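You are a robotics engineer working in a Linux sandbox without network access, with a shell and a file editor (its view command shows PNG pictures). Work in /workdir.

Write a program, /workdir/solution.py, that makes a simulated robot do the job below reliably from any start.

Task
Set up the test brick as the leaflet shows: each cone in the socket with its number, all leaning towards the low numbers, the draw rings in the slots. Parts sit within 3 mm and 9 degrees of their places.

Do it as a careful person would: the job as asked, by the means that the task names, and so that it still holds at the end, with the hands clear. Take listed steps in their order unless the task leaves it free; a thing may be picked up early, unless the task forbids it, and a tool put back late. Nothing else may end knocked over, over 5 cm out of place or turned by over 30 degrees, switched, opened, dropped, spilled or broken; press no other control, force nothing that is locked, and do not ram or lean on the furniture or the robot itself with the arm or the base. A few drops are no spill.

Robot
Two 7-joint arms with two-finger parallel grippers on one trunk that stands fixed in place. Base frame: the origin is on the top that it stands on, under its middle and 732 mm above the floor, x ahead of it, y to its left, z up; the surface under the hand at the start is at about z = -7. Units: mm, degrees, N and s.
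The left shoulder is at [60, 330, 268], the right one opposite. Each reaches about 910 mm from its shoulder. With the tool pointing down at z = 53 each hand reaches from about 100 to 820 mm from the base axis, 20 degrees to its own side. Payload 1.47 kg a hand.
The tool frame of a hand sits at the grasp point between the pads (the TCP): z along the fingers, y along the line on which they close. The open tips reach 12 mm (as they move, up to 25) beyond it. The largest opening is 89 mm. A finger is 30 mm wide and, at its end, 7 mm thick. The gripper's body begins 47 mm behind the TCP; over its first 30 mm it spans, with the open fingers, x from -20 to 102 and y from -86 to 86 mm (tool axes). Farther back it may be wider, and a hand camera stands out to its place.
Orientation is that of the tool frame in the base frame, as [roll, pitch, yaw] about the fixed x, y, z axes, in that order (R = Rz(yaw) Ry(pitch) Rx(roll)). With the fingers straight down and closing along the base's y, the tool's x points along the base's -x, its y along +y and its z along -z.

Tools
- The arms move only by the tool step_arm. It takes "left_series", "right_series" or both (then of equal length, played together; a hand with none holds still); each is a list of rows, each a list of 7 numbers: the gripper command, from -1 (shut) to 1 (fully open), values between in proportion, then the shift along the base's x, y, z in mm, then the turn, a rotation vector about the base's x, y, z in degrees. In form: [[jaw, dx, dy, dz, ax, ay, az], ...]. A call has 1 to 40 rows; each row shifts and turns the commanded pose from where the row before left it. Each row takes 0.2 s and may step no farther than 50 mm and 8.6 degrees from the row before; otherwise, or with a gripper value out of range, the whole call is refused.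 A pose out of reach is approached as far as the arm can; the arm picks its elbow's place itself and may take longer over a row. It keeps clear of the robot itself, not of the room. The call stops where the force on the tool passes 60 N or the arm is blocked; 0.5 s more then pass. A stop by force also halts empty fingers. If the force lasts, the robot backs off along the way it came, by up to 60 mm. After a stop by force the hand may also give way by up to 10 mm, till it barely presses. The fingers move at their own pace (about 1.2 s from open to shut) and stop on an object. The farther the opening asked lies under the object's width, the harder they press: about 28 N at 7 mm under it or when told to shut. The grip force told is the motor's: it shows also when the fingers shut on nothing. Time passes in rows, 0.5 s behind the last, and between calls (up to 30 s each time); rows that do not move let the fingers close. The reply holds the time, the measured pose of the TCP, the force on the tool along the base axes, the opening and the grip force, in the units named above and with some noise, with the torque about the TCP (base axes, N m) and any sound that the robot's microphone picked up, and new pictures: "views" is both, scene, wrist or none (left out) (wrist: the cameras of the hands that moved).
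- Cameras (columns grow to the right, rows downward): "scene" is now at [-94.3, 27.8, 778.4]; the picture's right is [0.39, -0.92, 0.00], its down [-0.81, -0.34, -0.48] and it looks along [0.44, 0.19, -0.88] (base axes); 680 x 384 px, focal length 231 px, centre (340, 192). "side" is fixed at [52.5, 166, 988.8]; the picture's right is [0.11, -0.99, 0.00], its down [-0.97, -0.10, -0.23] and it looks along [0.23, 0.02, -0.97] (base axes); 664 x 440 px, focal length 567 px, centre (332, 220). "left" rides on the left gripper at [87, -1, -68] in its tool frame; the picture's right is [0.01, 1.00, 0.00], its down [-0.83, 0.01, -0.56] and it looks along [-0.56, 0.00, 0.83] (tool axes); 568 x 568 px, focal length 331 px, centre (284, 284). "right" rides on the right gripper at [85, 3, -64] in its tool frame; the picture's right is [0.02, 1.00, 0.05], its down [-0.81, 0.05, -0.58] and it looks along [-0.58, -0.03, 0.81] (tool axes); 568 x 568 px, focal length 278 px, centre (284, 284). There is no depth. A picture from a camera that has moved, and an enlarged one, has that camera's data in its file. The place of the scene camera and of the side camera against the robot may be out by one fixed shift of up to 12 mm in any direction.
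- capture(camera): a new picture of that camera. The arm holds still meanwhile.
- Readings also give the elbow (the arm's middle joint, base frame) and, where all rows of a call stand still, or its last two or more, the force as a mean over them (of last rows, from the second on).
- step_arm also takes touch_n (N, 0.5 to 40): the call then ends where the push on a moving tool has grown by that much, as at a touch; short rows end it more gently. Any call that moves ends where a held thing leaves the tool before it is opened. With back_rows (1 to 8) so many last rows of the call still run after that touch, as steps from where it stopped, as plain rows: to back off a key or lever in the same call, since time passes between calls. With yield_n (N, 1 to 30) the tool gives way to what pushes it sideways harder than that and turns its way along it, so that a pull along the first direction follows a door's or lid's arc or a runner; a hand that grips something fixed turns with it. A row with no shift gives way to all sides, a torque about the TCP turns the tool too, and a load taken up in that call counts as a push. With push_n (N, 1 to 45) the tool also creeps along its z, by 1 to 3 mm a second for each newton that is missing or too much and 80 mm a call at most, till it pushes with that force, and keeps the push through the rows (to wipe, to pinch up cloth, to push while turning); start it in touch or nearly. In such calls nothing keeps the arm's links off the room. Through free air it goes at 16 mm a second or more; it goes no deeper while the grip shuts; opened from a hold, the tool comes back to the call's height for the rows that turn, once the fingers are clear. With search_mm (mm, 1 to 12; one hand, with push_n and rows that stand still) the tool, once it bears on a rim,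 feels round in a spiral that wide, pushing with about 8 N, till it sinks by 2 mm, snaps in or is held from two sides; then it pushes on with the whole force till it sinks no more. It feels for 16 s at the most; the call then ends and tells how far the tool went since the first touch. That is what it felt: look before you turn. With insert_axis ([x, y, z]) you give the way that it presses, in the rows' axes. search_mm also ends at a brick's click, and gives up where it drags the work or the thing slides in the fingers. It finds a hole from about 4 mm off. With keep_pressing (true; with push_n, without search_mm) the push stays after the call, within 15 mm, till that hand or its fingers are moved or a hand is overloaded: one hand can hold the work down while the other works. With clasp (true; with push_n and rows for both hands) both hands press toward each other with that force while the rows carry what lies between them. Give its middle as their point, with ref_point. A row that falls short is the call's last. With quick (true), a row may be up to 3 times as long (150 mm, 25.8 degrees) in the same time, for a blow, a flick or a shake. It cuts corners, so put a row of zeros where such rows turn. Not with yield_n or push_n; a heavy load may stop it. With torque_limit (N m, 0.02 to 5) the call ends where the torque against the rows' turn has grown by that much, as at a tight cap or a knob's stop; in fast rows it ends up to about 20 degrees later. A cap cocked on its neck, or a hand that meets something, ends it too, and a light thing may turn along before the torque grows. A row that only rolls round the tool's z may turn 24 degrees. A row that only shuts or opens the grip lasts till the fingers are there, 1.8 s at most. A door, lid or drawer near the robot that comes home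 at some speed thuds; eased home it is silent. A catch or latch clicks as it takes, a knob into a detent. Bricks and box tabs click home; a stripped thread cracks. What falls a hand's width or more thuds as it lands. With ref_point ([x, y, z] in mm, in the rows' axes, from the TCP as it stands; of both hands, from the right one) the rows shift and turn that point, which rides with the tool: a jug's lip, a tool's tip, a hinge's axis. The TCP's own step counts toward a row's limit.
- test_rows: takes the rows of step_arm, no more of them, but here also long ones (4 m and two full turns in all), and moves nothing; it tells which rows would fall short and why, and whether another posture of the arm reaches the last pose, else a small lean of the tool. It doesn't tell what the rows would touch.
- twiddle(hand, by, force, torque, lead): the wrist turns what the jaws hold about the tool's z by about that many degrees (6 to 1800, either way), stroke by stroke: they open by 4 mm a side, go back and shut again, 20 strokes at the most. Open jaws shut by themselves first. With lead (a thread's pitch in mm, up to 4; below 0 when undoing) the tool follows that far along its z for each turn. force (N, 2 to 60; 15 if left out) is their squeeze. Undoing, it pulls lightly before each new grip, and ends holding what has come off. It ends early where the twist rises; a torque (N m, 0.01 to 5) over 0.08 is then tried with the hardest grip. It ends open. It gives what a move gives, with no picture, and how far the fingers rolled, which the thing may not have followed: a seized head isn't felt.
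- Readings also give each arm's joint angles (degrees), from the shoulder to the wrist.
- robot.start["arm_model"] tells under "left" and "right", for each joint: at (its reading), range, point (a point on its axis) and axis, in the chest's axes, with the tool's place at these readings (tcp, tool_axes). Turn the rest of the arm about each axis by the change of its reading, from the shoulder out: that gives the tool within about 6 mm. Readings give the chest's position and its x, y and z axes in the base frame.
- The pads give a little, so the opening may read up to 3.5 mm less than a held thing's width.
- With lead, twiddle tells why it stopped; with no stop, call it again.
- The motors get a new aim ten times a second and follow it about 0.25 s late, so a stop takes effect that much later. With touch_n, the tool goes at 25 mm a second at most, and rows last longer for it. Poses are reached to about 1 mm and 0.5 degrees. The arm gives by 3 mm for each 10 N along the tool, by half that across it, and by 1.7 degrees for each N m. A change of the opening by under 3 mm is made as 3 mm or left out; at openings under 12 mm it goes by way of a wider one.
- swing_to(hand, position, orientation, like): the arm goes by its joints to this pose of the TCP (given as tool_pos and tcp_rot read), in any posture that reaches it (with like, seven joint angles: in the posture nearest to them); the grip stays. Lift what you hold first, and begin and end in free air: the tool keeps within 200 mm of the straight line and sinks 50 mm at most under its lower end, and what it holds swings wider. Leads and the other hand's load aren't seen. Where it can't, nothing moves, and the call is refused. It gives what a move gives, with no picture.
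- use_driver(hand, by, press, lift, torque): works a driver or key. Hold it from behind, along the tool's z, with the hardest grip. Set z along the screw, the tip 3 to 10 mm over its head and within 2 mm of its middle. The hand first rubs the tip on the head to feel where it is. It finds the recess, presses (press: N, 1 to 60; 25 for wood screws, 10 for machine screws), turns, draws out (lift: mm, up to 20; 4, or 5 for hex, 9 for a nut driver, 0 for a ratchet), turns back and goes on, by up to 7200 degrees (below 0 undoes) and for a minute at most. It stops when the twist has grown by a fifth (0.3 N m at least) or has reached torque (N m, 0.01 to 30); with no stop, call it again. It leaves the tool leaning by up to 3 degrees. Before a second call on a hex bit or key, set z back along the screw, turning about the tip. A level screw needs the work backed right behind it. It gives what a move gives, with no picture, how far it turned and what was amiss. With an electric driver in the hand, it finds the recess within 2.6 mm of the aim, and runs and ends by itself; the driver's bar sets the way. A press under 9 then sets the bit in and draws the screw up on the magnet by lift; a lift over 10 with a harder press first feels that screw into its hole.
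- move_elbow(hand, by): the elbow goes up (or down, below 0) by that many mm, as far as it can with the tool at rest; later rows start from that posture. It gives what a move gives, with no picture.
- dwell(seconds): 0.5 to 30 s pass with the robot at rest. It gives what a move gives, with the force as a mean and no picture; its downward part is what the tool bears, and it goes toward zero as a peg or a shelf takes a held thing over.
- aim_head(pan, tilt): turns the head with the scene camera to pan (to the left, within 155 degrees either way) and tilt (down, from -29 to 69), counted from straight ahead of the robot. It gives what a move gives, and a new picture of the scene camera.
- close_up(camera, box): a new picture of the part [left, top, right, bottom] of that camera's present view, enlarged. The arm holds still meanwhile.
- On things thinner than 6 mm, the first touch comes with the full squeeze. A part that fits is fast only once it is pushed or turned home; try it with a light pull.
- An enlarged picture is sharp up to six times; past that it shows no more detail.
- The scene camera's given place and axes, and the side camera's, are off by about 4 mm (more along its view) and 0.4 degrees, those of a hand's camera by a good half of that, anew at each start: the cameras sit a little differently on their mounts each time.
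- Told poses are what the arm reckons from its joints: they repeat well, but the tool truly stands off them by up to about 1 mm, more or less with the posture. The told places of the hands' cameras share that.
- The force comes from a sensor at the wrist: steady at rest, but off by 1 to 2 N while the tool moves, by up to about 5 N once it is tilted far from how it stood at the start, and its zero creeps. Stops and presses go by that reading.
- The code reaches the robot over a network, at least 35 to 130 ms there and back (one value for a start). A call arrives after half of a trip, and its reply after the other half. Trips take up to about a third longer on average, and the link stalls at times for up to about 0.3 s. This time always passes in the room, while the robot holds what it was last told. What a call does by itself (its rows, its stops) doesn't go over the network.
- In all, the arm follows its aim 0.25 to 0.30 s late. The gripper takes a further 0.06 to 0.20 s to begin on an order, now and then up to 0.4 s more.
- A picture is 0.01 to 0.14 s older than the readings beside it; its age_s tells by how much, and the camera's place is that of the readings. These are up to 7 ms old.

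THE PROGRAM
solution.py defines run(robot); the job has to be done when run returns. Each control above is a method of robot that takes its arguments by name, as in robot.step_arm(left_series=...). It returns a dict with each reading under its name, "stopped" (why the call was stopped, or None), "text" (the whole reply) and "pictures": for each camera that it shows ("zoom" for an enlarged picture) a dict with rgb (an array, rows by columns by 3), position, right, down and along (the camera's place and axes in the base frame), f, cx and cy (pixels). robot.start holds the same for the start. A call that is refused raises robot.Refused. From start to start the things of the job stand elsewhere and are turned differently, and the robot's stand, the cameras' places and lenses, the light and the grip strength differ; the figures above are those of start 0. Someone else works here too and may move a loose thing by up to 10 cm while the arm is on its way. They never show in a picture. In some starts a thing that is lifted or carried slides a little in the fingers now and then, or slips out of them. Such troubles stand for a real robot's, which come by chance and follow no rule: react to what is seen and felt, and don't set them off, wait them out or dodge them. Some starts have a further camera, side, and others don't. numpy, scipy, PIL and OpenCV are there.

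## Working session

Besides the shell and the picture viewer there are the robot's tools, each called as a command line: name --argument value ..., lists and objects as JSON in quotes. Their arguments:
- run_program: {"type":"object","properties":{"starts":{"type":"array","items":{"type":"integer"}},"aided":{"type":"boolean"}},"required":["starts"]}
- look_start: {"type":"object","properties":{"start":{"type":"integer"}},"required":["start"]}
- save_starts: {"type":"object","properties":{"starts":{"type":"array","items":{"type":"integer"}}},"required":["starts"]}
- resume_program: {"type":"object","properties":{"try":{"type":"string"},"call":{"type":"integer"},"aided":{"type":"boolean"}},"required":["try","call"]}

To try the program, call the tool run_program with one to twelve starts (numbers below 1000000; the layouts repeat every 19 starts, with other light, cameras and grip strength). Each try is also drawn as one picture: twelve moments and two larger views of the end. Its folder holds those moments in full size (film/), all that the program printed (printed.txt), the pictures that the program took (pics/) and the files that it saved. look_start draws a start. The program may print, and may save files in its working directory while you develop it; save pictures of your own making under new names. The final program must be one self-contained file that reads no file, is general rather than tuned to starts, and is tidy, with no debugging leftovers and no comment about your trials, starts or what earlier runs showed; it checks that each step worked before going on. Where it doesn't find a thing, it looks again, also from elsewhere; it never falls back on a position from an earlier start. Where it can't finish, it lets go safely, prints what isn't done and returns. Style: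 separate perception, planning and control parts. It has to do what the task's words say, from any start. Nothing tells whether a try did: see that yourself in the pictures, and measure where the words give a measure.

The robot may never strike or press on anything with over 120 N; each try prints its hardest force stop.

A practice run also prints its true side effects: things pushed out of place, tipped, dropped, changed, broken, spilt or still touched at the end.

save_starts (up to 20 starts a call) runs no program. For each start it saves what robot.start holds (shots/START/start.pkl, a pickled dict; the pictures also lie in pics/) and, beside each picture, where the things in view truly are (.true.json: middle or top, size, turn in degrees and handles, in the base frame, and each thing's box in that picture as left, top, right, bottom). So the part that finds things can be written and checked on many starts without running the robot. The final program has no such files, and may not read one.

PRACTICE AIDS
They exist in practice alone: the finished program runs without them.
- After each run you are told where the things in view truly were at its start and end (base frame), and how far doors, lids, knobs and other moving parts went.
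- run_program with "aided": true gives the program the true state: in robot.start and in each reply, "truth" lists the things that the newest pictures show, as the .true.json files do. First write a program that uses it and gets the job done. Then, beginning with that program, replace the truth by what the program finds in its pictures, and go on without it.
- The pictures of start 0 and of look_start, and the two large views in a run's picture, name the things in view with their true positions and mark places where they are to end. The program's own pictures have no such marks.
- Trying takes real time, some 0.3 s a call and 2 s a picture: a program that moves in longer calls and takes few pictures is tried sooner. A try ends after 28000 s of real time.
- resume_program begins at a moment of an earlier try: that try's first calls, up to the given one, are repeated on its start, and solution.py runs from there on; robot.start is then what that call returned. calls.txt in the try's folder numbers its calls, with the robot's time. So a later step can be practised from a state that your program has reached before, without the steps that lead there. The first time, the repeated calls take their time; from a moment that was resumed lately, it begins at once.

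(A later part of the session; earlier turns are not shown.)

```bash
cd /workdir; cat src/a_geometry.py src/b_models.py
```

```text
"""Sets five firing cones and three draw rings into a test brick.

Units are mm, degrees and N; poses are 4 x 4 matrices in the base frame.
The parts of this file: geometry, models, perception, planning, control, the job.
"""
import collections
import contextlib
import itertools

import cv2
import numpy as np
from scipy.optimize import linear_sum_assignment
from scipy.spatial import ConvexHull
from scipy.spatial.transform import Rotation

# ======================================================================================
# Geometry
# ======================================================================================

X, Y, Z = np.eye(3)


def unit(v):
    v = np.asarray(v, float)
    return v / np.maximum(np.linalg.norm(v, axis=-1, keepdims=True), 1e-12)


def length(v):
    return float(np.linalg.norm(v))


def make_pose(axes, origin=(0, 0, 0)):
    pose = np.eye(4)
    pose[:3, :3] = axes
    pose[:3, 3] = origin
    return pose


def shift(v):
    return make_pose(np.eye(3), v)


def turn(rotvec):
    return make_pose(cv2.Rodrigues(np.radians(np.asarray(rotvec, float)))[0])


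def scaling(factor):
    return np.diag([factor, factor, factor, 1.0])


def size_of(pose):
    return length(pose[:3, 0])


def squared(pose):
    """The pose with unit axes at exact right angles."""
    axes = Rotation.from_matrix(pose[:3, :3] / size_of(pose)).as_matrix()
    return make_pose(axes, pose[:3, 3])


def upright(origin, yaw):
    return shift(origin) @ turn(Z * yaw)


def apply(pose, points):
    return np.asarray(points, float) @ pose[:3, :3].T + pose[:3, 3]


def inverse(pose):
    return np.linalg.inv(pose)


def heading(v):
    return float(np.degrees(np.arctan2(v[1], v[0])))


def wrap(angle):
    return (angle + 180.0) % 360.0 - 180.0


def angle_between(a, b):
    return float(np.degrees(np.arccos(np.clip(unit(a) @ unit(b), -1, 1))))


def difference(a, b):
    """The shift and the rotation vector, in base axes, that lead from pose a to pose b."""
    spin = Rotation.from_matrix(b[:3, :3] @ a[:3, :3].T).as_rotvec(degrees=True)
    return b[:3, 3] - a[:3, 3], spin


def gap(a, b):
    """Distance and angle between two poses."""
    return tuple(length(d) for d in difference(a, b))


def between(a, b, share):
    return nudged(a, np.concatenate(difference(a, b)) * share)


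def nudged(pose, x, frame=None):
    """The pose shifted by x[:3] and turned by x[3:6] in a frame (base axes at its origin)."""
    frame = shift(pose[:3, 3]) if frame is None else frame
    return frame @ shift(x[:3]) @ turn(x[3:6]) @ inverse(frame) @ pose


def circle(radius, count, first=0.0):
    angles = np.radians(first + np.arange(count) * 360.0 / count)
    return radius * np.stack([np.cos(angles), np.sin(angles), 0 * angles], 1)


def rectangle(width, depth):
    return np.array([[-1, -1, 0], [1, -1, 0], [1, 1, 0], [-1, 1, 0]]) * [width / 2, depth / 2, 0]


class Solid:
    """A convex body: its corners, its faces (normal . p <= offset) and its edges."""

    def __init__(self, corners):
        self.corners = np.asarray(corners, float)
        hull = ConvexHull(self.corners)
        planes, face_of = np.unique(np.round(hull.equations, 6) + 0.0, axis=0, return_inverse=True)
        self.normals, self.offsets = planes[:, :3], -planes[:, 3]
        self.edges = []
        for i, (simplex, neighbours) in enumerate(zip(hull.simplices, hull.neighbors)):
            for k, j in enumerate(neighbours):
                first, second = self.normals[face_of[i]], self.normals[face_of[j]]
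                if i < j and first @ second < 0.99999:
                    self.edges.append((*self.corners[np.delete(simplex, k)], first, second))
        between = [np.linspace(a, b, min(int(length(b - a) / 8) + 2, 8))[1:-1]
                   for a, b, _, _ in self.edges]
        self.skeleton = np.vstack([self.corners, *between])

    @staticmethod
    def box(x, y, z):
        return Solid(list(itertools.product(x, y, z)))

    @staticmethod
    def pillar(radius, bottom, top):
        return Solid(np.vstack([circle(radius, 12) + bottom, circle(radius, 12) + top]))

    def distance(self, points):
        """A lower bound of each point's distance; negative inside."""
        return (points @ self.normals.T - self.offsets).max(-1)

    def entry(self, eye, points, grow):
        """Where each ray from the eye enters the body (1 is at the point); inf if it misses."""
        room = self.offsets + grow - self.normals @ eye
        rate = (points - eye) @ self.normals.T
        rate[np.abs(rate) < 1e-9] = 1e-9
        crossing = room / rate
        enter = np.where(rate < 0, crossing, 0.0).max(1).clip(0)
        leave = np.where(rate > 0, crossing, np.inf).min(1)
        return np.where(enter < leave, enter, np.inf)


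class Shape:
    """A body of convex solids, with points along all lines that may show in a picture.

    `rims` are further closed lines, as (corners, normal of the face they lie on); they run
    anticlockwise about that normal and bound a hole or a dark print.
    """

    def __init__(self, solids, rims=(), spacing=1.0):
        self.solids, self.rims = solids, rims
        self.corners = np.vstack([s.corners for s in solids])
        self.middle = (self.corners.min(0) + self.corners.max(0)) / 2
        lines = [(a, b, m, n, unit(m + n)) for s in solids for a, b, m, n in s.edges]
        edge_count = len(lines)
        for corners, normal in rims:
            for a, b in zip(corners, np.roll(corners, -1, 0)):
                lines.append((a, b, normal, normal, unit(np.cross(normal, b - a))))
        rows, on_rim = [], []
        for index, (a, b, m, n, out) in enumerate(lines):
            count = max(1, round(length(b - a) / spacing))
            for t in (np.arange(count) + 0.5) / count:
                rows.append((a + t * (b - a), unit(b - a), m, n, out))
                on_rim.append(index >= edge_count)
        self.points, self.along, self.face_a, self.face_b, self.out = np.array(rows).swapaxes(0, 1)
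        self.on_rim = np.array(on_rim)
        self.sharp = self.on_rim | ((self.face_a * self.face_b).sum(1) < 0.6)

    def placed(self, pose):
        return [(solid, pose) for solid in self.solids]

    def lines_seen(self, eye):
        """Indices of the points that show from the eye, and which of them are on the outline."""
        sight = eye - self.points
        a, b = (sight * self.face_a).sum(1) > 0, (sight * self.face_b).sum(1) > 0
        index = np.flatnonzero((a != b) | (a & self.sharp))
        points = self.points[index]
        first = np.min([s.entry(eye, points, -0.05) for s in self.solids], 0)
        joined = np.sum([s.distance(points) < 0.05 for s in self.solids], 0) > 1
        shows = self.on_rim[index] | ((first > 1) & ~joined)
        return index[shows], ((a != b)[index] & np.isinf(first))[shows]


# ======================================================================================
# Models. The kit's sizes are nominal; one common scale factor is measured at each start.
# ======================================================================================

BRICK_SIZE = (228.0, 113.5, 32.0)
SOCKETS = [np.array([41.8 * k - 1.6, 26.0, 0.0]) for k in range(-2, 3)]
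SLOTS = [np.array([69.6 * k, -32.9, 0.0]) for k in range(-1, 2)]
SOCKET_DEPTH, SLOT_DEPTH, CHAMFER, PLAY = 10.0, 10.0, 1.2, 0.45

HOLDER_SIZE = (189.0, 95.5, 18.0)
HOLES = [np.array([x, y, 0.0]) for x, y in
         ((-72, 26), (0, 26), (72, 26), (-44, -26), (44, -26))]
HOLE_RADIUS, HOLE_DEPTH = 11.75, 10.0

CONE_HEIGHT, CONE_FOOT, CONE_LEAN = 74.4, 11.8, 8.7
CONE_RADIUS, CONE_TIP_RADIUS = 10.35, 3.2

RING_RADIUS, RING_BORE, RING_WIDTH, RING_AXLE = 22.0, 15.0, 16.0, 33.8
RING_FOOT = (30.0, 18.0)

# How a part's tone differs from the bench's: pink, yellow, green, blue, white; brick red.
CONE_TINTS = {8: (0.5, 0.3, -0.15), 9: (0.3, 0.0, 0.75), 10: (0.25, -0.4, -0.05),
              11: (0.3, -0.35, -0.6), 12: (0.8, -0.1, -0.15)}
RING_TINT = (0.0, 0.5, 0.2)


def brick_shape():
    """Origin in the middle of the top; the numbers rise along x."""
    x, y, z = BRICK_SIZE
    body = Solid.box((-x / 2, x / 2), (-y / 2, y / 2), (-z, 0))
    socket = circle(CONE_RADIUS + 2 * PLAY, 3) - CHAMFER * Z
    slot = rectangle(RING_FOOT[0] + 2 * PLAY, RING_WIDTH + 2 * PLAY) - CHAMFER * Z
    return Shape([body], [(socket + p, Z) for p in SOCKETS] + [(slot + p, Z) for p in SLOTS], 2.5)


def holder_shape():
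    """Origin in the middle of the top."""
    x, y, z = HOLDER_SIZE
    body = Solid.box((-x / 2, x / 2), (-y / 2, y / 2), (-z, 0))
    return Shape([body], [(circle(HOLE_RADIUS, 24) + p, Z) for p in HOLES], 3.0)


def cone_section(height):
    rise = np.clip((height - CONE_FOOT) / (CONE_HEIGHT - CONE_FOOT), 0, 1)
    radius = CONE_RADIUS + rise * (CONE_TIP_RADIUS - CONE_RADIUS)
    return circle(radius, 3) + [-CONE_LEAN * rise, 0, height]


def cone_shape():
    """Origin in the middle of the sole; the cone leans towards -x."""
    sole, waist, tip = (cone_section(h) for h in (0, CONE_FOOT, CONE_HEIGHT))
    return Shape([Solid(np.vstack([sole, waist])), Solid(np.vstack([waist, tip]))], spacing=0.8)


def ring_shape(bevel=2.0):
    """Origin in the middle of the sole; the ring's axis lies along y."""
    def hoop(radius, y):
        return circle(radius, 36)[:, [0, 2, 1]] + [0, y, RING_AXLE]

    half = RING_WIDTH / 2
    disc = Solid(np.vstack([hoop(RING_RADIUS - bevel, -half), hoop(RING_RADIUS, bevel - half),
                            hoop(RING_RADIUS, half - bevel), hoop(RING_RADIUS - bevel, half)]))
    foot = Solid.box((-RING_FOOT[0] / 2, RING_FOOT[0] / 2), (-half, half), (0, RING_FOOT[1]))
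    bores = [(hoop(RING_BORE, -half), -Y), (hoop(RING_BORE, half)[::-1], Y)]
    return Shape([disc, foot], bores, 1.2)


def resting(shape, down):
    """The shape lying on z = 0, on that face of its hull which points most nearly `down`."""
    hull = Solid(shape.corners)
    face = np.argmax(hull.normals @ down)
    normal = hull.normals[face]
    return shift(Z * hull.offsets[face]) @ turn(unit(np.cross(normal, -Z)) * angle_between(normal, -Z))


BRICK, HOLDER, CONE, RING = brick_shape(), holder_shape(), cone_shape(), ring_shape()
RESTS = {CONE: [resting(CONE, d) for d in (-Z, [-1, 0, -0.07], [5, 8.66, 1.3], [5, -8.66, 1.3])],
         RING: [resting(RING, d) for d in (-Z, Y, [1, 0, -0.22])]}
SYMMETRY = {CONE: (0,), RING: (0, 180)}
BOUNDS = {CONE: CONE.solids,
          RING: [Solid([(x, y, z + RING_AXLE) for x, z, _ in circle(RING_RADIUS + 0.5, 12)
                        for y in (-RING_WIDTH / 2, RING_WIDTH / 2)]), RING.solids[1]]}

HANDS = ("left", "right")
FULL_OPENING, RELEASE, STRAIGHT_ELBOW = 88.8, 10.0, 30.0
PAD_WIDTH, PAD_THICKNESS, PAD_LENGTH = 32.0, 7.0, 41.0
FINGER = [
    Solid.box((-PAD_WIDTH / 2, PAD_WIDTH / 2), (0, PAD_THICKNESS), (-PAD_LENGTH, 0)),
    Solid.box((-9, 9), (PAD_THICKNESS, 14.5), (-45, -8)),
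    Solid([(x, y, z) for x in (-14, 14) for y, z in
           ((1, -41), (16, -41), (52, -66), (48, -84), (4, -84))]),
]
PALM = [
    Solid([(x, y, z) for y in (-53, 53) for x, z in
           ((-21, -47), (31, -47), (-38, -130), (38, -130), (-38, -165), (38, -165))]),
    Solid.box((-59, -30), (-17, 17), (-124, -80)),
    Solid([(x, y, z) for y in (-18, 18) for x, z in
           ((76, -78), (98, -60), (113, -86), (92, -104), (36, -130), (36, -114))]),
]


def tip_reach(opening):
    """How far the fingertips stand beyond the TCP; they swing on 55 mm links."""
    return float(np.sqrt(55.0 ** 2 - (opening / 2 - 9.0) ** 2) - 30.0)


def finger_poses(opening):
    return [turn(Z * side) @ shift([0, opening / 2, tip_reach(opening)]) for side in (0, 180)]


def gripper_solids(tool, opening):
    fingers = [(solid, tool @ pose) for pose in finger_poses(opening) for solid in FINGER]
    return fingers + [(solid, tool) for solid in PALM]


def open_fingers_shape():
    """The ends of the fully open fingers, as a hand camera sees them."""
    tip, inner = 12.0, FULL_OPENING / 2

    def plate(half, sides, short, radius):
        outline = [(half - radius + x, tip - short - radius + z)
                   for x, z in circle(radius, 16)[:5, :2]] + [(half, tip - 34)]
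        return Solid([(sign * x, y, z) for x, z in outline for sign in (1, -1) for y in sides])

    layers = ((14.25, (0, 2), 1.5, 2.1), (16, (2, 7), 0, 4.25), (8.5, (7, 13.5), 6.6, 8.1))
    shape = Shape([plate(half, sign * (inner + np.array(sides)), short, radius)
                   for sign in (1, -1) for half, sides, short, radius in layers])
    shape.sharp[:] = False
    return shape


OPEN_FINGERS = open_fingers_shape()
KNUCKLES = Solid.box((-17, 17), (-90, 90), (-60, -17))

# The leaflet is a board that leans back towards +y, on a prop.
SHEET = np.array([[-205, -94, 0], [205, -94, 0], [205, 55, 259], [-205, 55, 259]], float)
LEAFLET = Shape([Solid(np.vstack([SHEET, SHEET + [0, 1.6, -1.2]]))], spacing=8.0)
LEAFLET_STAND = Solid(np.vstack([SHEET, [[-205, 100, 0], [205, 100, 0]]]))
BALL = Solid(unit([p for p in itertools.product((-1, 0, 1), repeat=3) if any(p)]))
TOP = Solid.box((-2000, 2000), (-2000, 2000), (-500, 0))
LEDGE = 55.0  # The wall is at least this far behind anything that stands on the bench.
WALL = Solid.box((-2000, 2000), (0, 900), (-500, 2000))
COLUMN = Solid.pillar(64, [0, 0, -20], [0, 0, 320])
MAST = [Solid.pillar(48, [0, 0, -20], [0, 0, 85]), Solid.box((-110, 63), (-25, 25), (85, 120)),
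        Solid.pillar(21, [0, 0, 120], [-165, 0, 700])]


def camera_pose(picture):
    axes = np.stack([picture[k] for k in ("right", "down", "along")], 1)
    return squared(make_pose(axes, picture["position"]))


class Arm:
    """One arm: its kinematics, its camera, and its state at the latest reading."""

    def __init__(self, name, start):
        self.name = name
        told = start["arm_model"][name]
        chest = make_pose(np.array(start["chest axes"]).T, start["chest position"])
        self.home = np.array(told["at"])
        self.low, self.high = np.array(told["range"]).T
        self.points = apply(chest, told["point"])
        self.axes = unit(np.array(told["axis"]) @ chest[:3, :3].T)
        self.home_tool = squared(chest @ make_pose(np.array(told["tool_axes"]).T, told["tcp"]))
        self.shoulder = self.points[0]
        self.cross = np.cross(np.eye(3), self.axes[:, None])
        self.read(start)
        self.camera = inverse(self.tool) @ camera_pose(start["pictures"][name])
        self.correction = None
        self.part = self.hold = None

    def read(self, reply):
        axes = Rotation.from_euler("xyz", reply[self.name + "_tcp_rot"], degrees=True).as_matrix()
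        self.tool = make_pose(axes, reply[self.name + "_tool_pos"])
        self.joints = np.array(reply[self.name + "_joint angles"], float)
        self.opening = min(reply[self.name + "_opening"], FULL_OPENING)
        self.force = np.array(reply[self.name + "_ft_force"], float)

    def forward(self, joints):
        """The tool's pose, and a point on each joint's axis with its direction."""
        angles = np.radians(joints - self.home)[:, None, None]
        moves = np.tile(np.eye(4), (7, 1, 1))
        moves[:, :3, :3] += (np.sin(angles) * self.cross
                             + (1 - np.cos(angles)) * self.cross @ self.cross)
        moves[:, :3, 3] = self.points - np.einsum("nij,nj->ni", moves[:, :3, :3], self.points)
        for k in range(1, 7):
            moves[k] = moves[k - 1] @ moves[k]
        points = np.einsum("nij,nj->ni", moves[:, :3, :3], self.points) + moves[:, :3, 3]
        return moves[6] @ self.home_tool, points, np.einsum("nij,nj->ni", moves[:, :3, :3], self.axes)

    def stance(self, pose):
        """A tool pose as bearing, reach, height, two tilts and a twist, seen from the shoulder."""
        offset = pose[:3, 3] - self.shoulder
        local = turn(-Z * heading(offset)) @ pose
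        tilt = unit(np.cross(-Z, local[:3, 2])) * angle_between(-Z, local[:3, 2])
        twist = heading((turn(-tilt) @ local)[:3, 0])
        return np.array([heading(offset), length(offset[:2]), pose[2, 3], *tilt[:2], twist])

    def pose(self, stance):
        bearing, reach, height, roll, pitch, twist = stance
        return (upright(self.shoulder * [1, 1, 0], bearing) @ shift([reach, 0, height])
                @ turn([roll, pitch, 0]) @ turn(Z * twist) @ turn(X * 180))

    def track(self, joints, goal, swivel=1.0):
        """The joint angles after the least motion that brings the tool to the goal, or None.

        A small `swivel` keeps the elbow from swinging sideways unless it has to.
        """
        for _ in range(16):
            tool, points, axes = self.forward(joints)
            spin = cv2.Rodrigues(goal[:3, :3] @ tool[:3, :3].T)[0][:, 0]
            miss = np.concatenate([(goal[:3, 3] - tool[:3, 3]) / 300, spin])
            if length(miss) < 0.004:
                return joints
            slopes = np.vstack([np.cross(axes, tool[:3, 3] - points).T / 300, axes.T])
            ease = np.array([1, 1, swivel, 1, 1, 1, 1])
            for _ in range(3):
                damped = (slopes * ease) @ slopes.T + 3e-4 * np.eye(6)
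                step = np.degrees(ease * (slopes.T @ np.linalg.solve(damped, miss)))
                blocked = (joints >= self.high) & (step > 0) | (joints <= self.low) & (step < 0)
                if not blocked.any():
                    break
                ease = ease * ~blocked
            joints = np.clip(joints + step / max(1, np.abs(step).max() / 25), self.low, self.high)
        return None

    def posture(self, goal):
        """Joint angles that bring the tool to the goal with the elbow as high as may be, or None."""
        bearing, *_, twist = self.stance(goal) * self.axes[0, 2]
        upright_elbow = self.track(np.array([bearing, 0, 0, 100, 0, 80, -twist]), goal, 0.0)
        if upright_elbow is not None or length(apply(goal, -250 * Z) - self.shoulder) > 740:
            return upright_elbow
        return self.track(np.array([bearing + 20, -30, -20, 150, -10, 60, -0.9 * twist]), goal)

    def spheres(self, joints):
        """Centres and radii of spheres that cover the arm, from the shoulder to the wrist."""
        tool, points, axes = self.forward(joints)
        shoulder, upper, elbow, wrist = points[1:5]
        crook = wrist + axes[4] * ((elbow - wrist) @ axes[4])
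        chain = [shoulder, elbow, crook, wrist, apply(tool, [0, 0, -265]), apply(tool, [0, 0, -165])]
        links = list(zip(chain, chain[1:], (6, 2, 8, 2, 3), (54, 52, 48, 44, 41)))
        out = axes * np.sign(self.shoulder[1])
        links += [(shoulder, shoulder - 75 * out[1], 1, 56),
                  (shoulder - 75 * out[1], (shoulder + upper) / 2 - 30 * out[1], 2, 54),
                  (elbow, elbow + 80 * out[3], 1, 54),
                  (elbow + 80 * out[3], 0.6 * crook + 0.4 * wrist + 70 * out[3], 3, 50),
                  (0.4 * crook + 0.6 * wrist, wrist + 70 * out[5], 2, 42)]
        rows = np.array([(*(a + (b - a) * (k + 1) / count), radius)
                         for a, b, count, radius in links for k in range(count)])
        return rows[:, :3], rows[:, 3]

    def load(self):
        """The solids of the part in the hand, in tool axes."""
        return [] if self.part is None else self.part.solids(self.hold)

    def column(self):
        return COLUMN, shift(self.shoulder * [1, 1, 0])

    def solids(self):
        """The arm as it stands, without the hand."""
        balls = zip(*self.spheres(self.joints))
        return [self.column()] + [(BALL, shift(c) @ scaling(1.1 * r)) for c, r in balls]
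```

```bash
cd /workdir; cat src/c_vision.py src/d_finding.py
```

```text
# ======================================================================================
# Perception: pictures, and fitting models to them
# ======================================================================================

OPPONENT = np.array([[1 / 3, 1 / 3, 1 / 3], [1, -1, 0], [0.5, 0.5, -1]], np.float32)


def blur(image, sigma):
    return cv2.GaussianBlur(image, (0, 0), sigma)


def sample(image, pixels):
    """Values at sub-pixel places, given as an array of rows by columns by 2."""
    pixels = np.clip(pixels - 0.5, -1e4, 1e4).astype(np.float32)
    return cv2.remap(image, pixels, None, cv2.INTER_LINEAR, borderMode=cv2.BORDER_REPLICATE)


def tone(rgb):
    """Log brightness, red against green and yellow against blue; shade leaves the last two."""
    return np.log(np.asarray(rgb, np.float32) + 6) @ OPPONENT.T


class View:
    """A picture with its camera. `cover` lists the (solid, pose) pairs that may hide things."""

    def __init__(self, picture, offset=(0, 0, 0), cover=()):
        self.rgb = np.asarray(picture["rgb"], np.float32)
        self.pose = shift(offset) @ camera_pose(picture)
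        self.eye = self.pose[:3, 3]
        self.f = picture["f"]
        self.centre = np.array([picture["cx"], picture["cy"]])
        self.size = np.array(self.rgb.shape[1::-1])
        self.cover = self.in_frame(cover)
        self.free = np.pad(1 - self.silhouette(self.cover)[1:-1, 1:-1], 1).astype(np.float32)
        self.contrast = blur(self.rgb @ OPPONENT.T, 0.8)
        self.tones = tone(blur(self.rgb, 1.0))

    def pixels(self, local):
        """Pixels of points in the camera's own axes."""
        return self.centre + self.f * local[..., :2] / np.maximum(local[..., 2:], 1.0)

    def project(self, points):
        return self.pixels(apply(inverse(self.pose), points))

    def rays(self, pixels):
        flat = (np.asarray(pixels, float) - self.centre) / self.f
        return np.concatenate([flat, np.ones_like(flat[..., :1])], -1) @ self.pose[:3, :3].T

    def on_plane(self, pixels, point, normal=Z):
        rays = self.rays(pixels)
        return self.eye + rays * (((point - self.eye) @ normal) / (rays @ normal))[..., None]

    def contains(self, pixels, border=2):
        return np.all((pixels > border) & (pixels < self.size - border), -1)

    def in_frame(self, solids):
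        """Those of the (solid, pose) pairs that reach into the picture."""
        corners = self.rays(self.size * [[0, 0], [1, 0], [1, 1], [0, 1]])
        inward = np.vstack([np.cross(corners, np.roll(corners, -1, 0)), self.pose[:3, 2]])
        return [(solid, pose) for solid, pose in solids
                if ((apply(pose, solid.corners) - self.eye) @ inward.T).max(0).min() > 0]

    def hidden(self, points, others=()):
        out = np.zeros(len(points), bool)
        for solid, pose in [*self.cover, *others]:
            back = inverse(pose)
            out |= solid.entry(apply(back, self.eye), apply(back, points), 1 / size_of(pose)) < 1
        return out

    def mm_per_pixel(self, point):
        return max(apply(inverse(self.pose), point)[2], 1.0) / self.f

    def fill(self, clouds, shrink=1):
        """A mask of the hulls of some sets of points, in a picture that many times smaller."""
        mask = np.zeros(tuple(self.size[::-1] // shrink), np.uint8)
        for points in clouds:
            corners = np.clip(self.project(points) / shrink - 0.5, -2e4, 2e4)
            cv2.fillConvexPoly(mask, cv2.convexHull((corners * 16).astype(np.int32)), 1, shift=4)
        return mask

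    def silhouette(self, solids, shrink=1):
        return self.fill([apply(pose, solid.corners) for solid, pose in solids], shrink)

    def tone_at(self, points):
        return np.median(sample(self.tones, self.project(points)[None])[0], 0)

    def likeness(self, colour):
        """For each pixel, from 0 to 1, how much it looks like a surface of this tone."""
        off = self.tones - colour
        spread = 0.08 + 0.17 * length(colour[1:])
        too_dark = np.clip(-off[..., 0] - 0.45, 0, None) / 0.25
        return np.exp(-0.5 * ((off[..., 1:] ** 2).sum(-1) / spread ** 2 + too_dark ** 2))


class Sighting:
    """A shape in a view, among `others` that may hide it.

    With a likeness map it is a coloured part, without one a light block with dark holes.
    """

    def __init__(self, view, shape, likeness=None, others=()):
        self.view, self.shape, self.likeness = view, shape, likeness
        self.others = view.in_frame(others)

    def find_edges(self, pose, reach):
        """Looks for the shape's lines within `reach` mm of where this pose puts them."""
        view, shape = self.view, self.shape
        index, outline = shape.lines_seen(apply(inverse(pose), view.eye))
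        world = apply(pose, shape.points[index])
        pixels = view.project(world)
        keep = view.contains(pixels, 3) & ~view.hidden(world, self.others)
        self.step = view.mm_per_pixel(np.median(world[keep], 0)) if keep.any() else 1.0
        span = int(np.clip(np.ceil(reach / self.step), 2, 60))
        if self.likeness is not None and span > 6:
            keep &= outline
        index, outline, pixels = index[keep], outline[keep], pixels[keep]
        self.points, self.outline, self.on_rim = shape.points[index], outline, shape.on_rim[index]
        self.found, self.normals, self.weights = pixels, pixels * 0, np.zeros(len(index))
        if not len(index):
            return
        along, out = (view.project(apply(pose, self.points + 0.1 * d[index])) - pixels
                      for d in (shape.along, shape.out))
        along = unit(along)
        normals = along[:, ::-1] * [1, -1]
        normals *= np.where((normals * out).sum(1) < 0, -1, 1)[:, None]
        offsets = np.arange(-span - 3, span + 4)
        probe = pixels[:, None] + offsets[:, None] * normals[:, None]
        profile = np.mean([sample(view.contrast, probe + k * along[:, None])
                           for k in (-1.5, 0, 1.5)], 0)
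        slope = (profile[:, 2:] - profile[:, :-2]) / 2
        strength = np.linalg.norm(slope, axis=2)
        left, mid, right = strength[:, 1:-3], strength[:, 2:-2], strength[:, 3:-1]
        if self.likeness is None:
            fits = np.where(slope[:, 2:-2, 0] < 0, 1.0, np.where(self.on_rim, 0.0, 0.4)[:, None])
        else:
            like = sample(self.likeness, probe)
            fits = np.where(outline[:, None], np.clip(like[:, :-6] - like[:, 6:], 0.03, 1), 0.5)
        score = np.sqrt(mid) * fits * np.exp(-0.5 * (offsets[3:-3] / span) ** 2)
        score *= (mid >= left) & (mid >= right)
        pick = np.arange(len(index)), score.argmax(1)
        a, b, c = left[pick], mid[pick], right[pick]
        fine = np.clip(0.5 * (a - c) / np.minimum(a - 2 * b + c, -1e-6), -0.5, 0.5)
        self.found = pixels + (offsets[3:-3][pick[1]] + fine)[:, None] * normals
        self.normals = normals
        self.weights = ((score[pick] > 0) * np.clip((b - 0.7) / 2.5, 0, 1)
                        * np.clip(fits[pick] * 3, 0.25, 1))

    def misses(self, pose):
        """How far, in pixels, the lines at this pose lie from the edges found."""
        return ((self.view.project(apply(pose, self.points)) - self.found) * self.normals).sum(1)

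    def support(self, pose, chosen=None):
        """The share of the outline, or of the chosen points, that lies on an edge."""
        chosen = self.outline if chosen is None else chosen
        close = np.abs(self.misses(pose)) < max(1.2, 0.3 / self.step)
        return float((close & (self.weights > 0.3))[chosen].sum() / max(chosen.sum(), 25))


def fit_edges(sightings, poses_of, spread, reaches):
    """Finds the numbers x for which poses_of(x) lays each sighting's shape on its edges.

    `spread` tells how far each number may plausibly be from zero; `reaches` are the
    narrowing search widths in mm. Returns x and its standard errors.
    """
    spread = np.asarray(spread, float)
    free = np.flatnonzero(spread > 0)
    x = np.zeros(len(spread))
    prior = np.diag(spread[free] ** -2.0)
    normal = prior

    def misses(values):
        return np.concatenate([s.misses(p) for s, p in zip(sightings, poses_of(values))])

    for reach in reaches:
        for sighting, pose in zip(sightings, poses_of(x)):
            sighting.find_edges(pose, reach)
        weights = np.concatenate([s.weights for s in sightings])
        width = np.concatenate([np.full(len(s.weights), max(0.7, 0.3 * reach / s.step))
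                                for s in sightings])
        now = misses(x)
        steps = np.eye(len(x))[free] * 1e-4
        slopes = np.stack([(misses(x + step) - now) / 1e-4 for step in steps], 1)
        for _ in range(5):
            now = misses(x)
            trust = weights / (1 + (now / width) ** 2) ** 2 / (3 * width) ** 2
            normal = slopes.T @ (slopes * trust[:, None]) + prior
            x[free] -= np.linalg.solve(normal, slopes.T @ (trust * now) + prior @ x[free])
    errors = np.zeros(len(x))
    errors[free] = np.sqrt(np.diag(np.linalg.inv(normal)))
    return x, errors


# ======================================================================================
# Perception: finding the things
# ======================================================================================

TABLE_GUESS = -5.0
SEARCH_AREA = (620, 450)
Match = collections.namedtuple("Match", "quality pose")
NO_MATCH = Match(0.0, None)


def best_of(matches):
    return max(matches, key=lambda match: match.quality, default=NO_MATCH)


def level_grid(frame, half_x, half_y, step):
    """Points of a frame's x-y plane, as rows (along y) by columns (along x) by 3."""
    x, y = np.meshgrid(*(np.arange(-round(h / step), round(h / step) + 1) * step
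                         for h in (half_x, half_y)))
    return apply(frame, np.stack([x, y, 0 * x], -1))


def rectify(view, image, points, others=()):
    """An image's values at a grid of points, and whether each point is in plain sight."""
    pixels = view.project(points)
    return sample(image, pixels), sample(view.free - view.silhouette(view.in_frame(others)), pixels) > 0.5


def find_leaflet(view):
    """The scaled pose of the leaflet, a large light board that faces the robot, or None."""
    light = cv2.morphologyEx(view.tones[..., 0], cv2.MORPH_CLOSE, np.ones((7, 7)))
    table, seen = rectify(view, light, level_grid(shift([250, 0, TABLE_GUESS]), 150, 250, 10))
    paper = np.clip((light - np.median(table[seen]) - 0.3) / 0.45, 0, 1)
    layers = np.dstack([blur(paper, 2.5), view.free])
    steps = np.linspace(0.06, 0.94, 7)[:, None]
    edges = list(zip(SHEET, np.roll(SHEET, -1, 0)))
    border = np.vstack([a + steps * (b - a) for a, b in edges])
    outward = np.repeat([unit((a + b) / 2 - SHEET.mean(0)) for a, b in edges], len(steps), 0)
    probes = np.vstack([border - 16 * outward, border + 16 * outward])
    places = level_grid(shift([600, 0, TABLE_GUESS]), 300, 600, 15).reshape(-1, 3)
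    guesses = []
    for yaw, size in itertools.product(range(-180, 12, 4), (0.96, 1.03, 1.1)):
        pose = turn(Z * yaw) @ scaling(size)
        inner, outer = np.split(
            sample(layers, view.project(places[:, None] + apply(pose, probes))), 2, 1)
        score = ((inner[..., 0] - 1.5 * outer[..., 0]) * inner[..., 1] * outer[..., 1]).mean(1)
        guesses.append((score.max(), shift(places[score.argmax()]) @ pose))
    fits = []
    for _, guess in sorted(guesses, key=lambda g: -g[0])[:5]:
        def poses(x):
            return [nudged(guess, x) @ scaling(1 + x[6])]

        sighting = Sighting(view, LEAFLET, paper)
        x, _ = fit_edges([sighting], poses, [30, 30, 2, 0, 0, 8, 0.06], [25, 18, 12, 8, 6])
        support = sighting.support(poses(x)[0])
        fits.append((support * sighting.outline.sum(), support, poses(x)[0]))
    count, support, pose = max(fits, key=lambda f: f[0])
    return pose if support > 0.6 and count > 55 else None


def find_bench(view, leaflet):
    """A frame under the leaflet whose x runs along the planks, and so along the back wall."""
    frame = upright(leaflet[:3, 3], heading(leaflet[:3, 0]))
    points = level_grid(frame @ shift([0, -330, 0]), 480, 300, 2.0)
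    light, free = rectify(view, tone(view.rgb)[..., 0], points)
    bare = free & (np.abs(blur(light, 2) - np.median(light[free])) < 0.35)
    grain = (blur(light, 0.8) - blur(light, 2.5)) * cv2.erode(np.uint8(bare), np.ones((9, 9)))

    def streakiness(yaw):
        across = (points @ (frame @ turn(Z * yaw))[:3, 1] / 3).ravel()
        return (np.bincount((across - across.min()).astype(int), grain.ravel()) ** 2).sum()

    return frame @ turn(Z * max(np.arange(-35, 35, 0.5), key=streakiness))


def calibrate(view, tool):
    """By how much, in tool axes, a hand camera sits off its told place; None if unclear."""
    pads = [(x, y, z) for x in (-5, 5) for y in (-45, 45) for z in (-5, -15)]
    dark = np.clip(1 - (view.tones[..., 0] - view.tone_at(apply(tool, pads))[0]) / 0.7, 0, 1)
    sighting = Sighting(view, OPEN_FINGERS, dark, [(KNUCKLES, tool)])
    x, _ = fit_edges([sighting], lambda x: [tool @ shift(x)], [3, 3, 3], [7, 5, 3, 2, 1, 0.7])
    return -x if sighting.support(tool @ shift(x)) > 0.6 else None


def woodiness(view):
    """High where the picture is yellowish and light, as the brick and the holder are."""
    return view.tones @ np.float32([0.4, -0.4, 1])


def block_pattern(shape, points):
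    """1 where these points of its top's plane lie on a block, 0 in its holes, between round it."""
    pattern = np.where(np.all(np.abs(points[..., :2]) < shape.corners.max(0)[:2], -1), 1, 0.6)
    for corners, _ in shape.rims:
        inward = np.cross(Z, np.roll(corners, -1, 0) - corners)
        pattern *= (points @ inward.T - (corners * inward).sum(1)).min(-1) < 0
    return np.float32(pattern)


def fit_block(view, shape, guess, doubt, others=(), size_doubt=0.0):
    """Refines the pose of a block, which may be off by about `doubt` mm."""
    def poses(x):
        return [nudged(guess, x) @ scaling(1 + x[6])]

    sighting = Sighting(view, shape, None, others)
    reaches = [r for r in (8, 5, 3) if r <= 2 * doubt] + [2, 1, 0.6]
    x, _ = fit_edges([sighting], poses, [doubt, doubt, 0.3, 0, 0, doubt / 2, size_doubt], reaches)
    pose = poses(x)[0]
    sighting.find_edges(pose, 2.5)
    return Match(min(sighting.support(pose, ~sighting.on_rim) + 0.2,
                     sighting.support(pose, sighting.on_rim)), pose)


def align_block(view, shape, guess):
    """Turns and shifts a rough pose of a block till the pattern of its holes agrees."""
    half, step, slack = shape.corners.max(0)[:2] + 6, 1.5, 16
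    pattern = blur(block_pattern(shape, level_grid(np.eye(4), *half, step)), 1.0)
    light = view.tones[..., 0] if shape is BRICK else woodiness(view)
    matches = []
    for flip in (0, 180):
        turned = []
        for yaw in range(flip - 6, flip + 7, 3):
            frame = guess @ turn(Z * yaw)
            image, seen = rectify(view, light, level_grid(frame, *(half + slack * step), step))
            image[~seen] = np.median(image[seen]) if seen.any() else 0
            _, top, _, at = cv2.minMaxLoc(cv2.matchTemplate(image, pattern, cv2.TM_CCOEFF_NORMED))
            turned.append(Match(top, frame @ shift([*(np.array(at) - slack) * step, 0])))
        matches.append(best_of(turned))
    return [match.pose for match in matches]


def find_blocks(view, shape, area, scale, others=()):
    """Matches for the brick or the holder anywhere round the level frame `area`, the best first."""
    step = 4.0
    top = area @ shift(-Z * shape.corners[:, 2].min() * scale)
    points = level_grid(top, *SEARCH_AREA, step)
    wood, seen = rectify(view, blur(woodiness(view), 1.5), points, others)
    if seen.sum() < 400:
        return []
    wood = np.float32(np.where(seen, np.clip(wood - np.percentile(wood[seen], 35), 0, 0.5), 0.15))
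    patch = level_grid(np.eye(4), 160, 160, step) / scale
    best, best_yaw = np.full(seen.shape, -1.0), np.zeros(seen.shape)
    for yaw in range(0, 180, 5):
        beyond = (np.abs(apply(turn(-Z * yaw), patch)[..., :2]) - shape.corners.max(0)[:2]).max(-1)
        inside, around = beyond < 0, np.abs(beyond - 16) < 12
        score = cv2.filter2D(wood, -1, inside / inside.sum() - around / around.sum())
        best_yaw[score > best] = yaw
        best = np.maximum(best, score)
    matches = []
    while len(matches) < 4 and best.max() > 0.06:
        peak = np.unravel_index(best.argmax(), best.shape)
        rough = upright(points[peak], heading(area[:3, 0]) + best_yaw[peak]) @ scaling(scale)
        quality, pose = best_of(fit_block(view, shape, guess, 5, others, size_doubt=0.04)
                                for guess in align_block(view, shape, rough))
        matches.append(Match(quality, squared(pose) @ scaling(scale)))
        best[np.linalg.norm(points - points[peak], axis=-1) < 80] = -1
    return sorted(matches, key=lambda match: -match.quality)


def measure_block(views, shape, guess, others=()):
    """A block's pose with its true height and scale, from views of different sides."""
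    def poses(x):
        return [nudged(guess, x) @ scaling(1 + x[6])] * len(views)

    sightings = [Sighting(view, shape, None, others) for view in views]
    x, _ = fit_edges(sightings, poses, [5, 5, 6, 0, 0, 2, 0.04], [6, 4, 3, 2, 1.5, 1])
    pose = poses(x)[0]
    return Match(min(fit_block(view, shape, pose, 1, others).quality for view in views), pose)


def part_mask(view, shape, pose, shrink=1):
    """The pixels that a part fills; one can see through a ring."""
    mask = view.silhouette(shape.placed(pose), shrink)
    bores = [view.fill([apply(pose, corners)], shrink) for corners, _ in shape.rims]
    return mask & ~np.min(bores, 0) if bores else mask


def colour_in(view, mask):
    chosen = view.tones[(mask > 0) & (view.free > 0)]
    return np.median(chosen, 0) if len(chosen) else np.zeros(3, np.float32)


def refine(sighting, guess, spread, frame=None):
    """Lays a part on its edges; `spread` tells how far it may shift and turn in the frame."""
    reaches = [r for r in (8, 5, 3) if r <= 1.5 * max(spread[:3])] + [2, 1, 0.6]
    x, _ = fit_edges([sighting], lambda x: [nudged(guess, x, frame)], spread, reaches)
    pose = nudged(guess, x, frame)
    sighting.find_edges(pose, 2.0)
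    return Match(sighting.support(pose), pose)


def fit_part(view, shape, guess, spread, others=(), frame=None):
    """Refines the pose of a part that is known to within a few mm."""
    likeness = view.likeness(colour_in(view, part_mask(view, shape, guess)))
    return refine(Sighting(view, shape, likeness, others), guess, spread, frame)


def find_cone_in_hole(view, floor, others):
    """The match and the colour of a cone that stands, turned any way, on a hole's floor."""
    colour = view.tone_at(apply(floor, np.vstack([circle(3, 6) + Z * z for z in range(16, 34, 3)])))
    sighting = Sighting(view, CONE, view.likeness(colour), others)
    return best_of(refine(sighting, floor @ turn(Z * yaw), [2, 2, 0.2, 0, 0, 15])
                   for yaw in range(0, 360, 20)), colour


def name_cones(colours):
    """For the tones of all five cones, which of CONE_TINTS each one has."""
    seen, known = (np.array(c) - np.mean(c, 0) for c in (colours, list(CONE_TINTS.values())))
    cost = (((seen[:, None] - known) * [0.5, 1, 1]) ** 2).sum(-1)
    return linear_sum_assignment(cost)[1]


def find_blobs(view, tint, area, others):
    """Patches on the bench that differ from it by about this tint, the likeliest first.

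    Each is given by its middle in the picture and its colour.
    """
    tones, seen = rectify(view, view.tones, level_grid(area, *SEARCH_AREA, 8), others)
    if seen.sum() < 30:
        return []
    weights = np.float32([0.3, 1, 0.7])
    off, wanted = (view.tones - np.median(tones[seen], 0)) * weights, tint * weights
    share = off @ wanted / (wanted @ wanted)
    astray = np.linalg.norm(off - share[..., None] * wanted, axis=-1) / length(wanted)
    score = np.minimum(share, 1.2) - astray / np.maximum(share, 1)
    mask = np.uint8((score > 0.25) & (view.free > view.silhouette(view.in_frame(others))))
    count, labels, stats, middles = cv2.connectedComponentsWithStats(
        cv2.morphologyEx(mask, cv2.MORPH_OPEN, np.ones((3, 3))))
    blobs = []
    for k in range(1, count):
        point = view.on_plane(middles[k] + 0.5, area[:3, 3] + 25 * Z)
        extent = stats[k, cv2.CC_STAT_AREA] * view.mm_per_pixel(point) ** 2
        if 120 < extent < 6000 and np.all(np.abs(apply(inverse(area), point)[:2]) < SEARCH_AREA):
            merit = score[labels == k].mean() * min(extent, 600)
            blobs.append((merit, middles[k] + 0.5, colour_in(view, labels == k)))
    return [blob[1:] for blob in sorted(blobs, key=lambda blob: -blob[0])]


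def find_part(view, shape, colour, rests, pixel, others=()):
    """The best match near a pixel for a part that lies, turned any way, in one of these rests."""
    sighting = Sighting(view, shape, view.likeness(colour), others)
    shrink = max(1, int(1.0 / view.mm_per_pixel(view.on_plane(pixel, rests[0][:3, 3]))))
    evidence = cv2.resize(np.float32((sighting.likeness - 0.35) * view.free),
                          tuple(view.size // shrink), interpolation=cv2.INTER_AREA)
    slack = 20
    evidence = np.pad(evidence, slack)
    guesses = []
    for rest, yaw in itertools.product(rests, range(0, 360, 10)):
        pose = turn(Z * yaw) @ rest
        middle = apply(pose, shape.middle)
        mask = part_mask(view, shape, shift(view.on_plane(pixel, middle) - middle) @ pose, shrink)
        halo = cv2.dilate(mask, np.ones((7, 7)))
        left, top, width, height = cv2.boundingRect(halo)
        if not width:
            continue
        pattern = np.float32(1.5 * mask - 0.5 * halo)[top:top + height, left:left + width]
        window = evidence[top:top + height + 2 * slack, left:left + width + 2 * slack]
        _, score, _, at = cv2.minMaxLoc(cv2.matchTemplate(window, pattern, cv2.TM_CCORR))
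        found = view.on_plane(pixel + (np.array(at) - slack) * shrink, middle)
        guesses.append(Match(score, shift(found - middle) @ pose))
    guesses.sort(key=lambda guess: -guess.quality)
    return best_of(refine(sighting, guess.pose, [3, 3, 0.3, 0, 0, 8]) for guess in guesses[:10])
```

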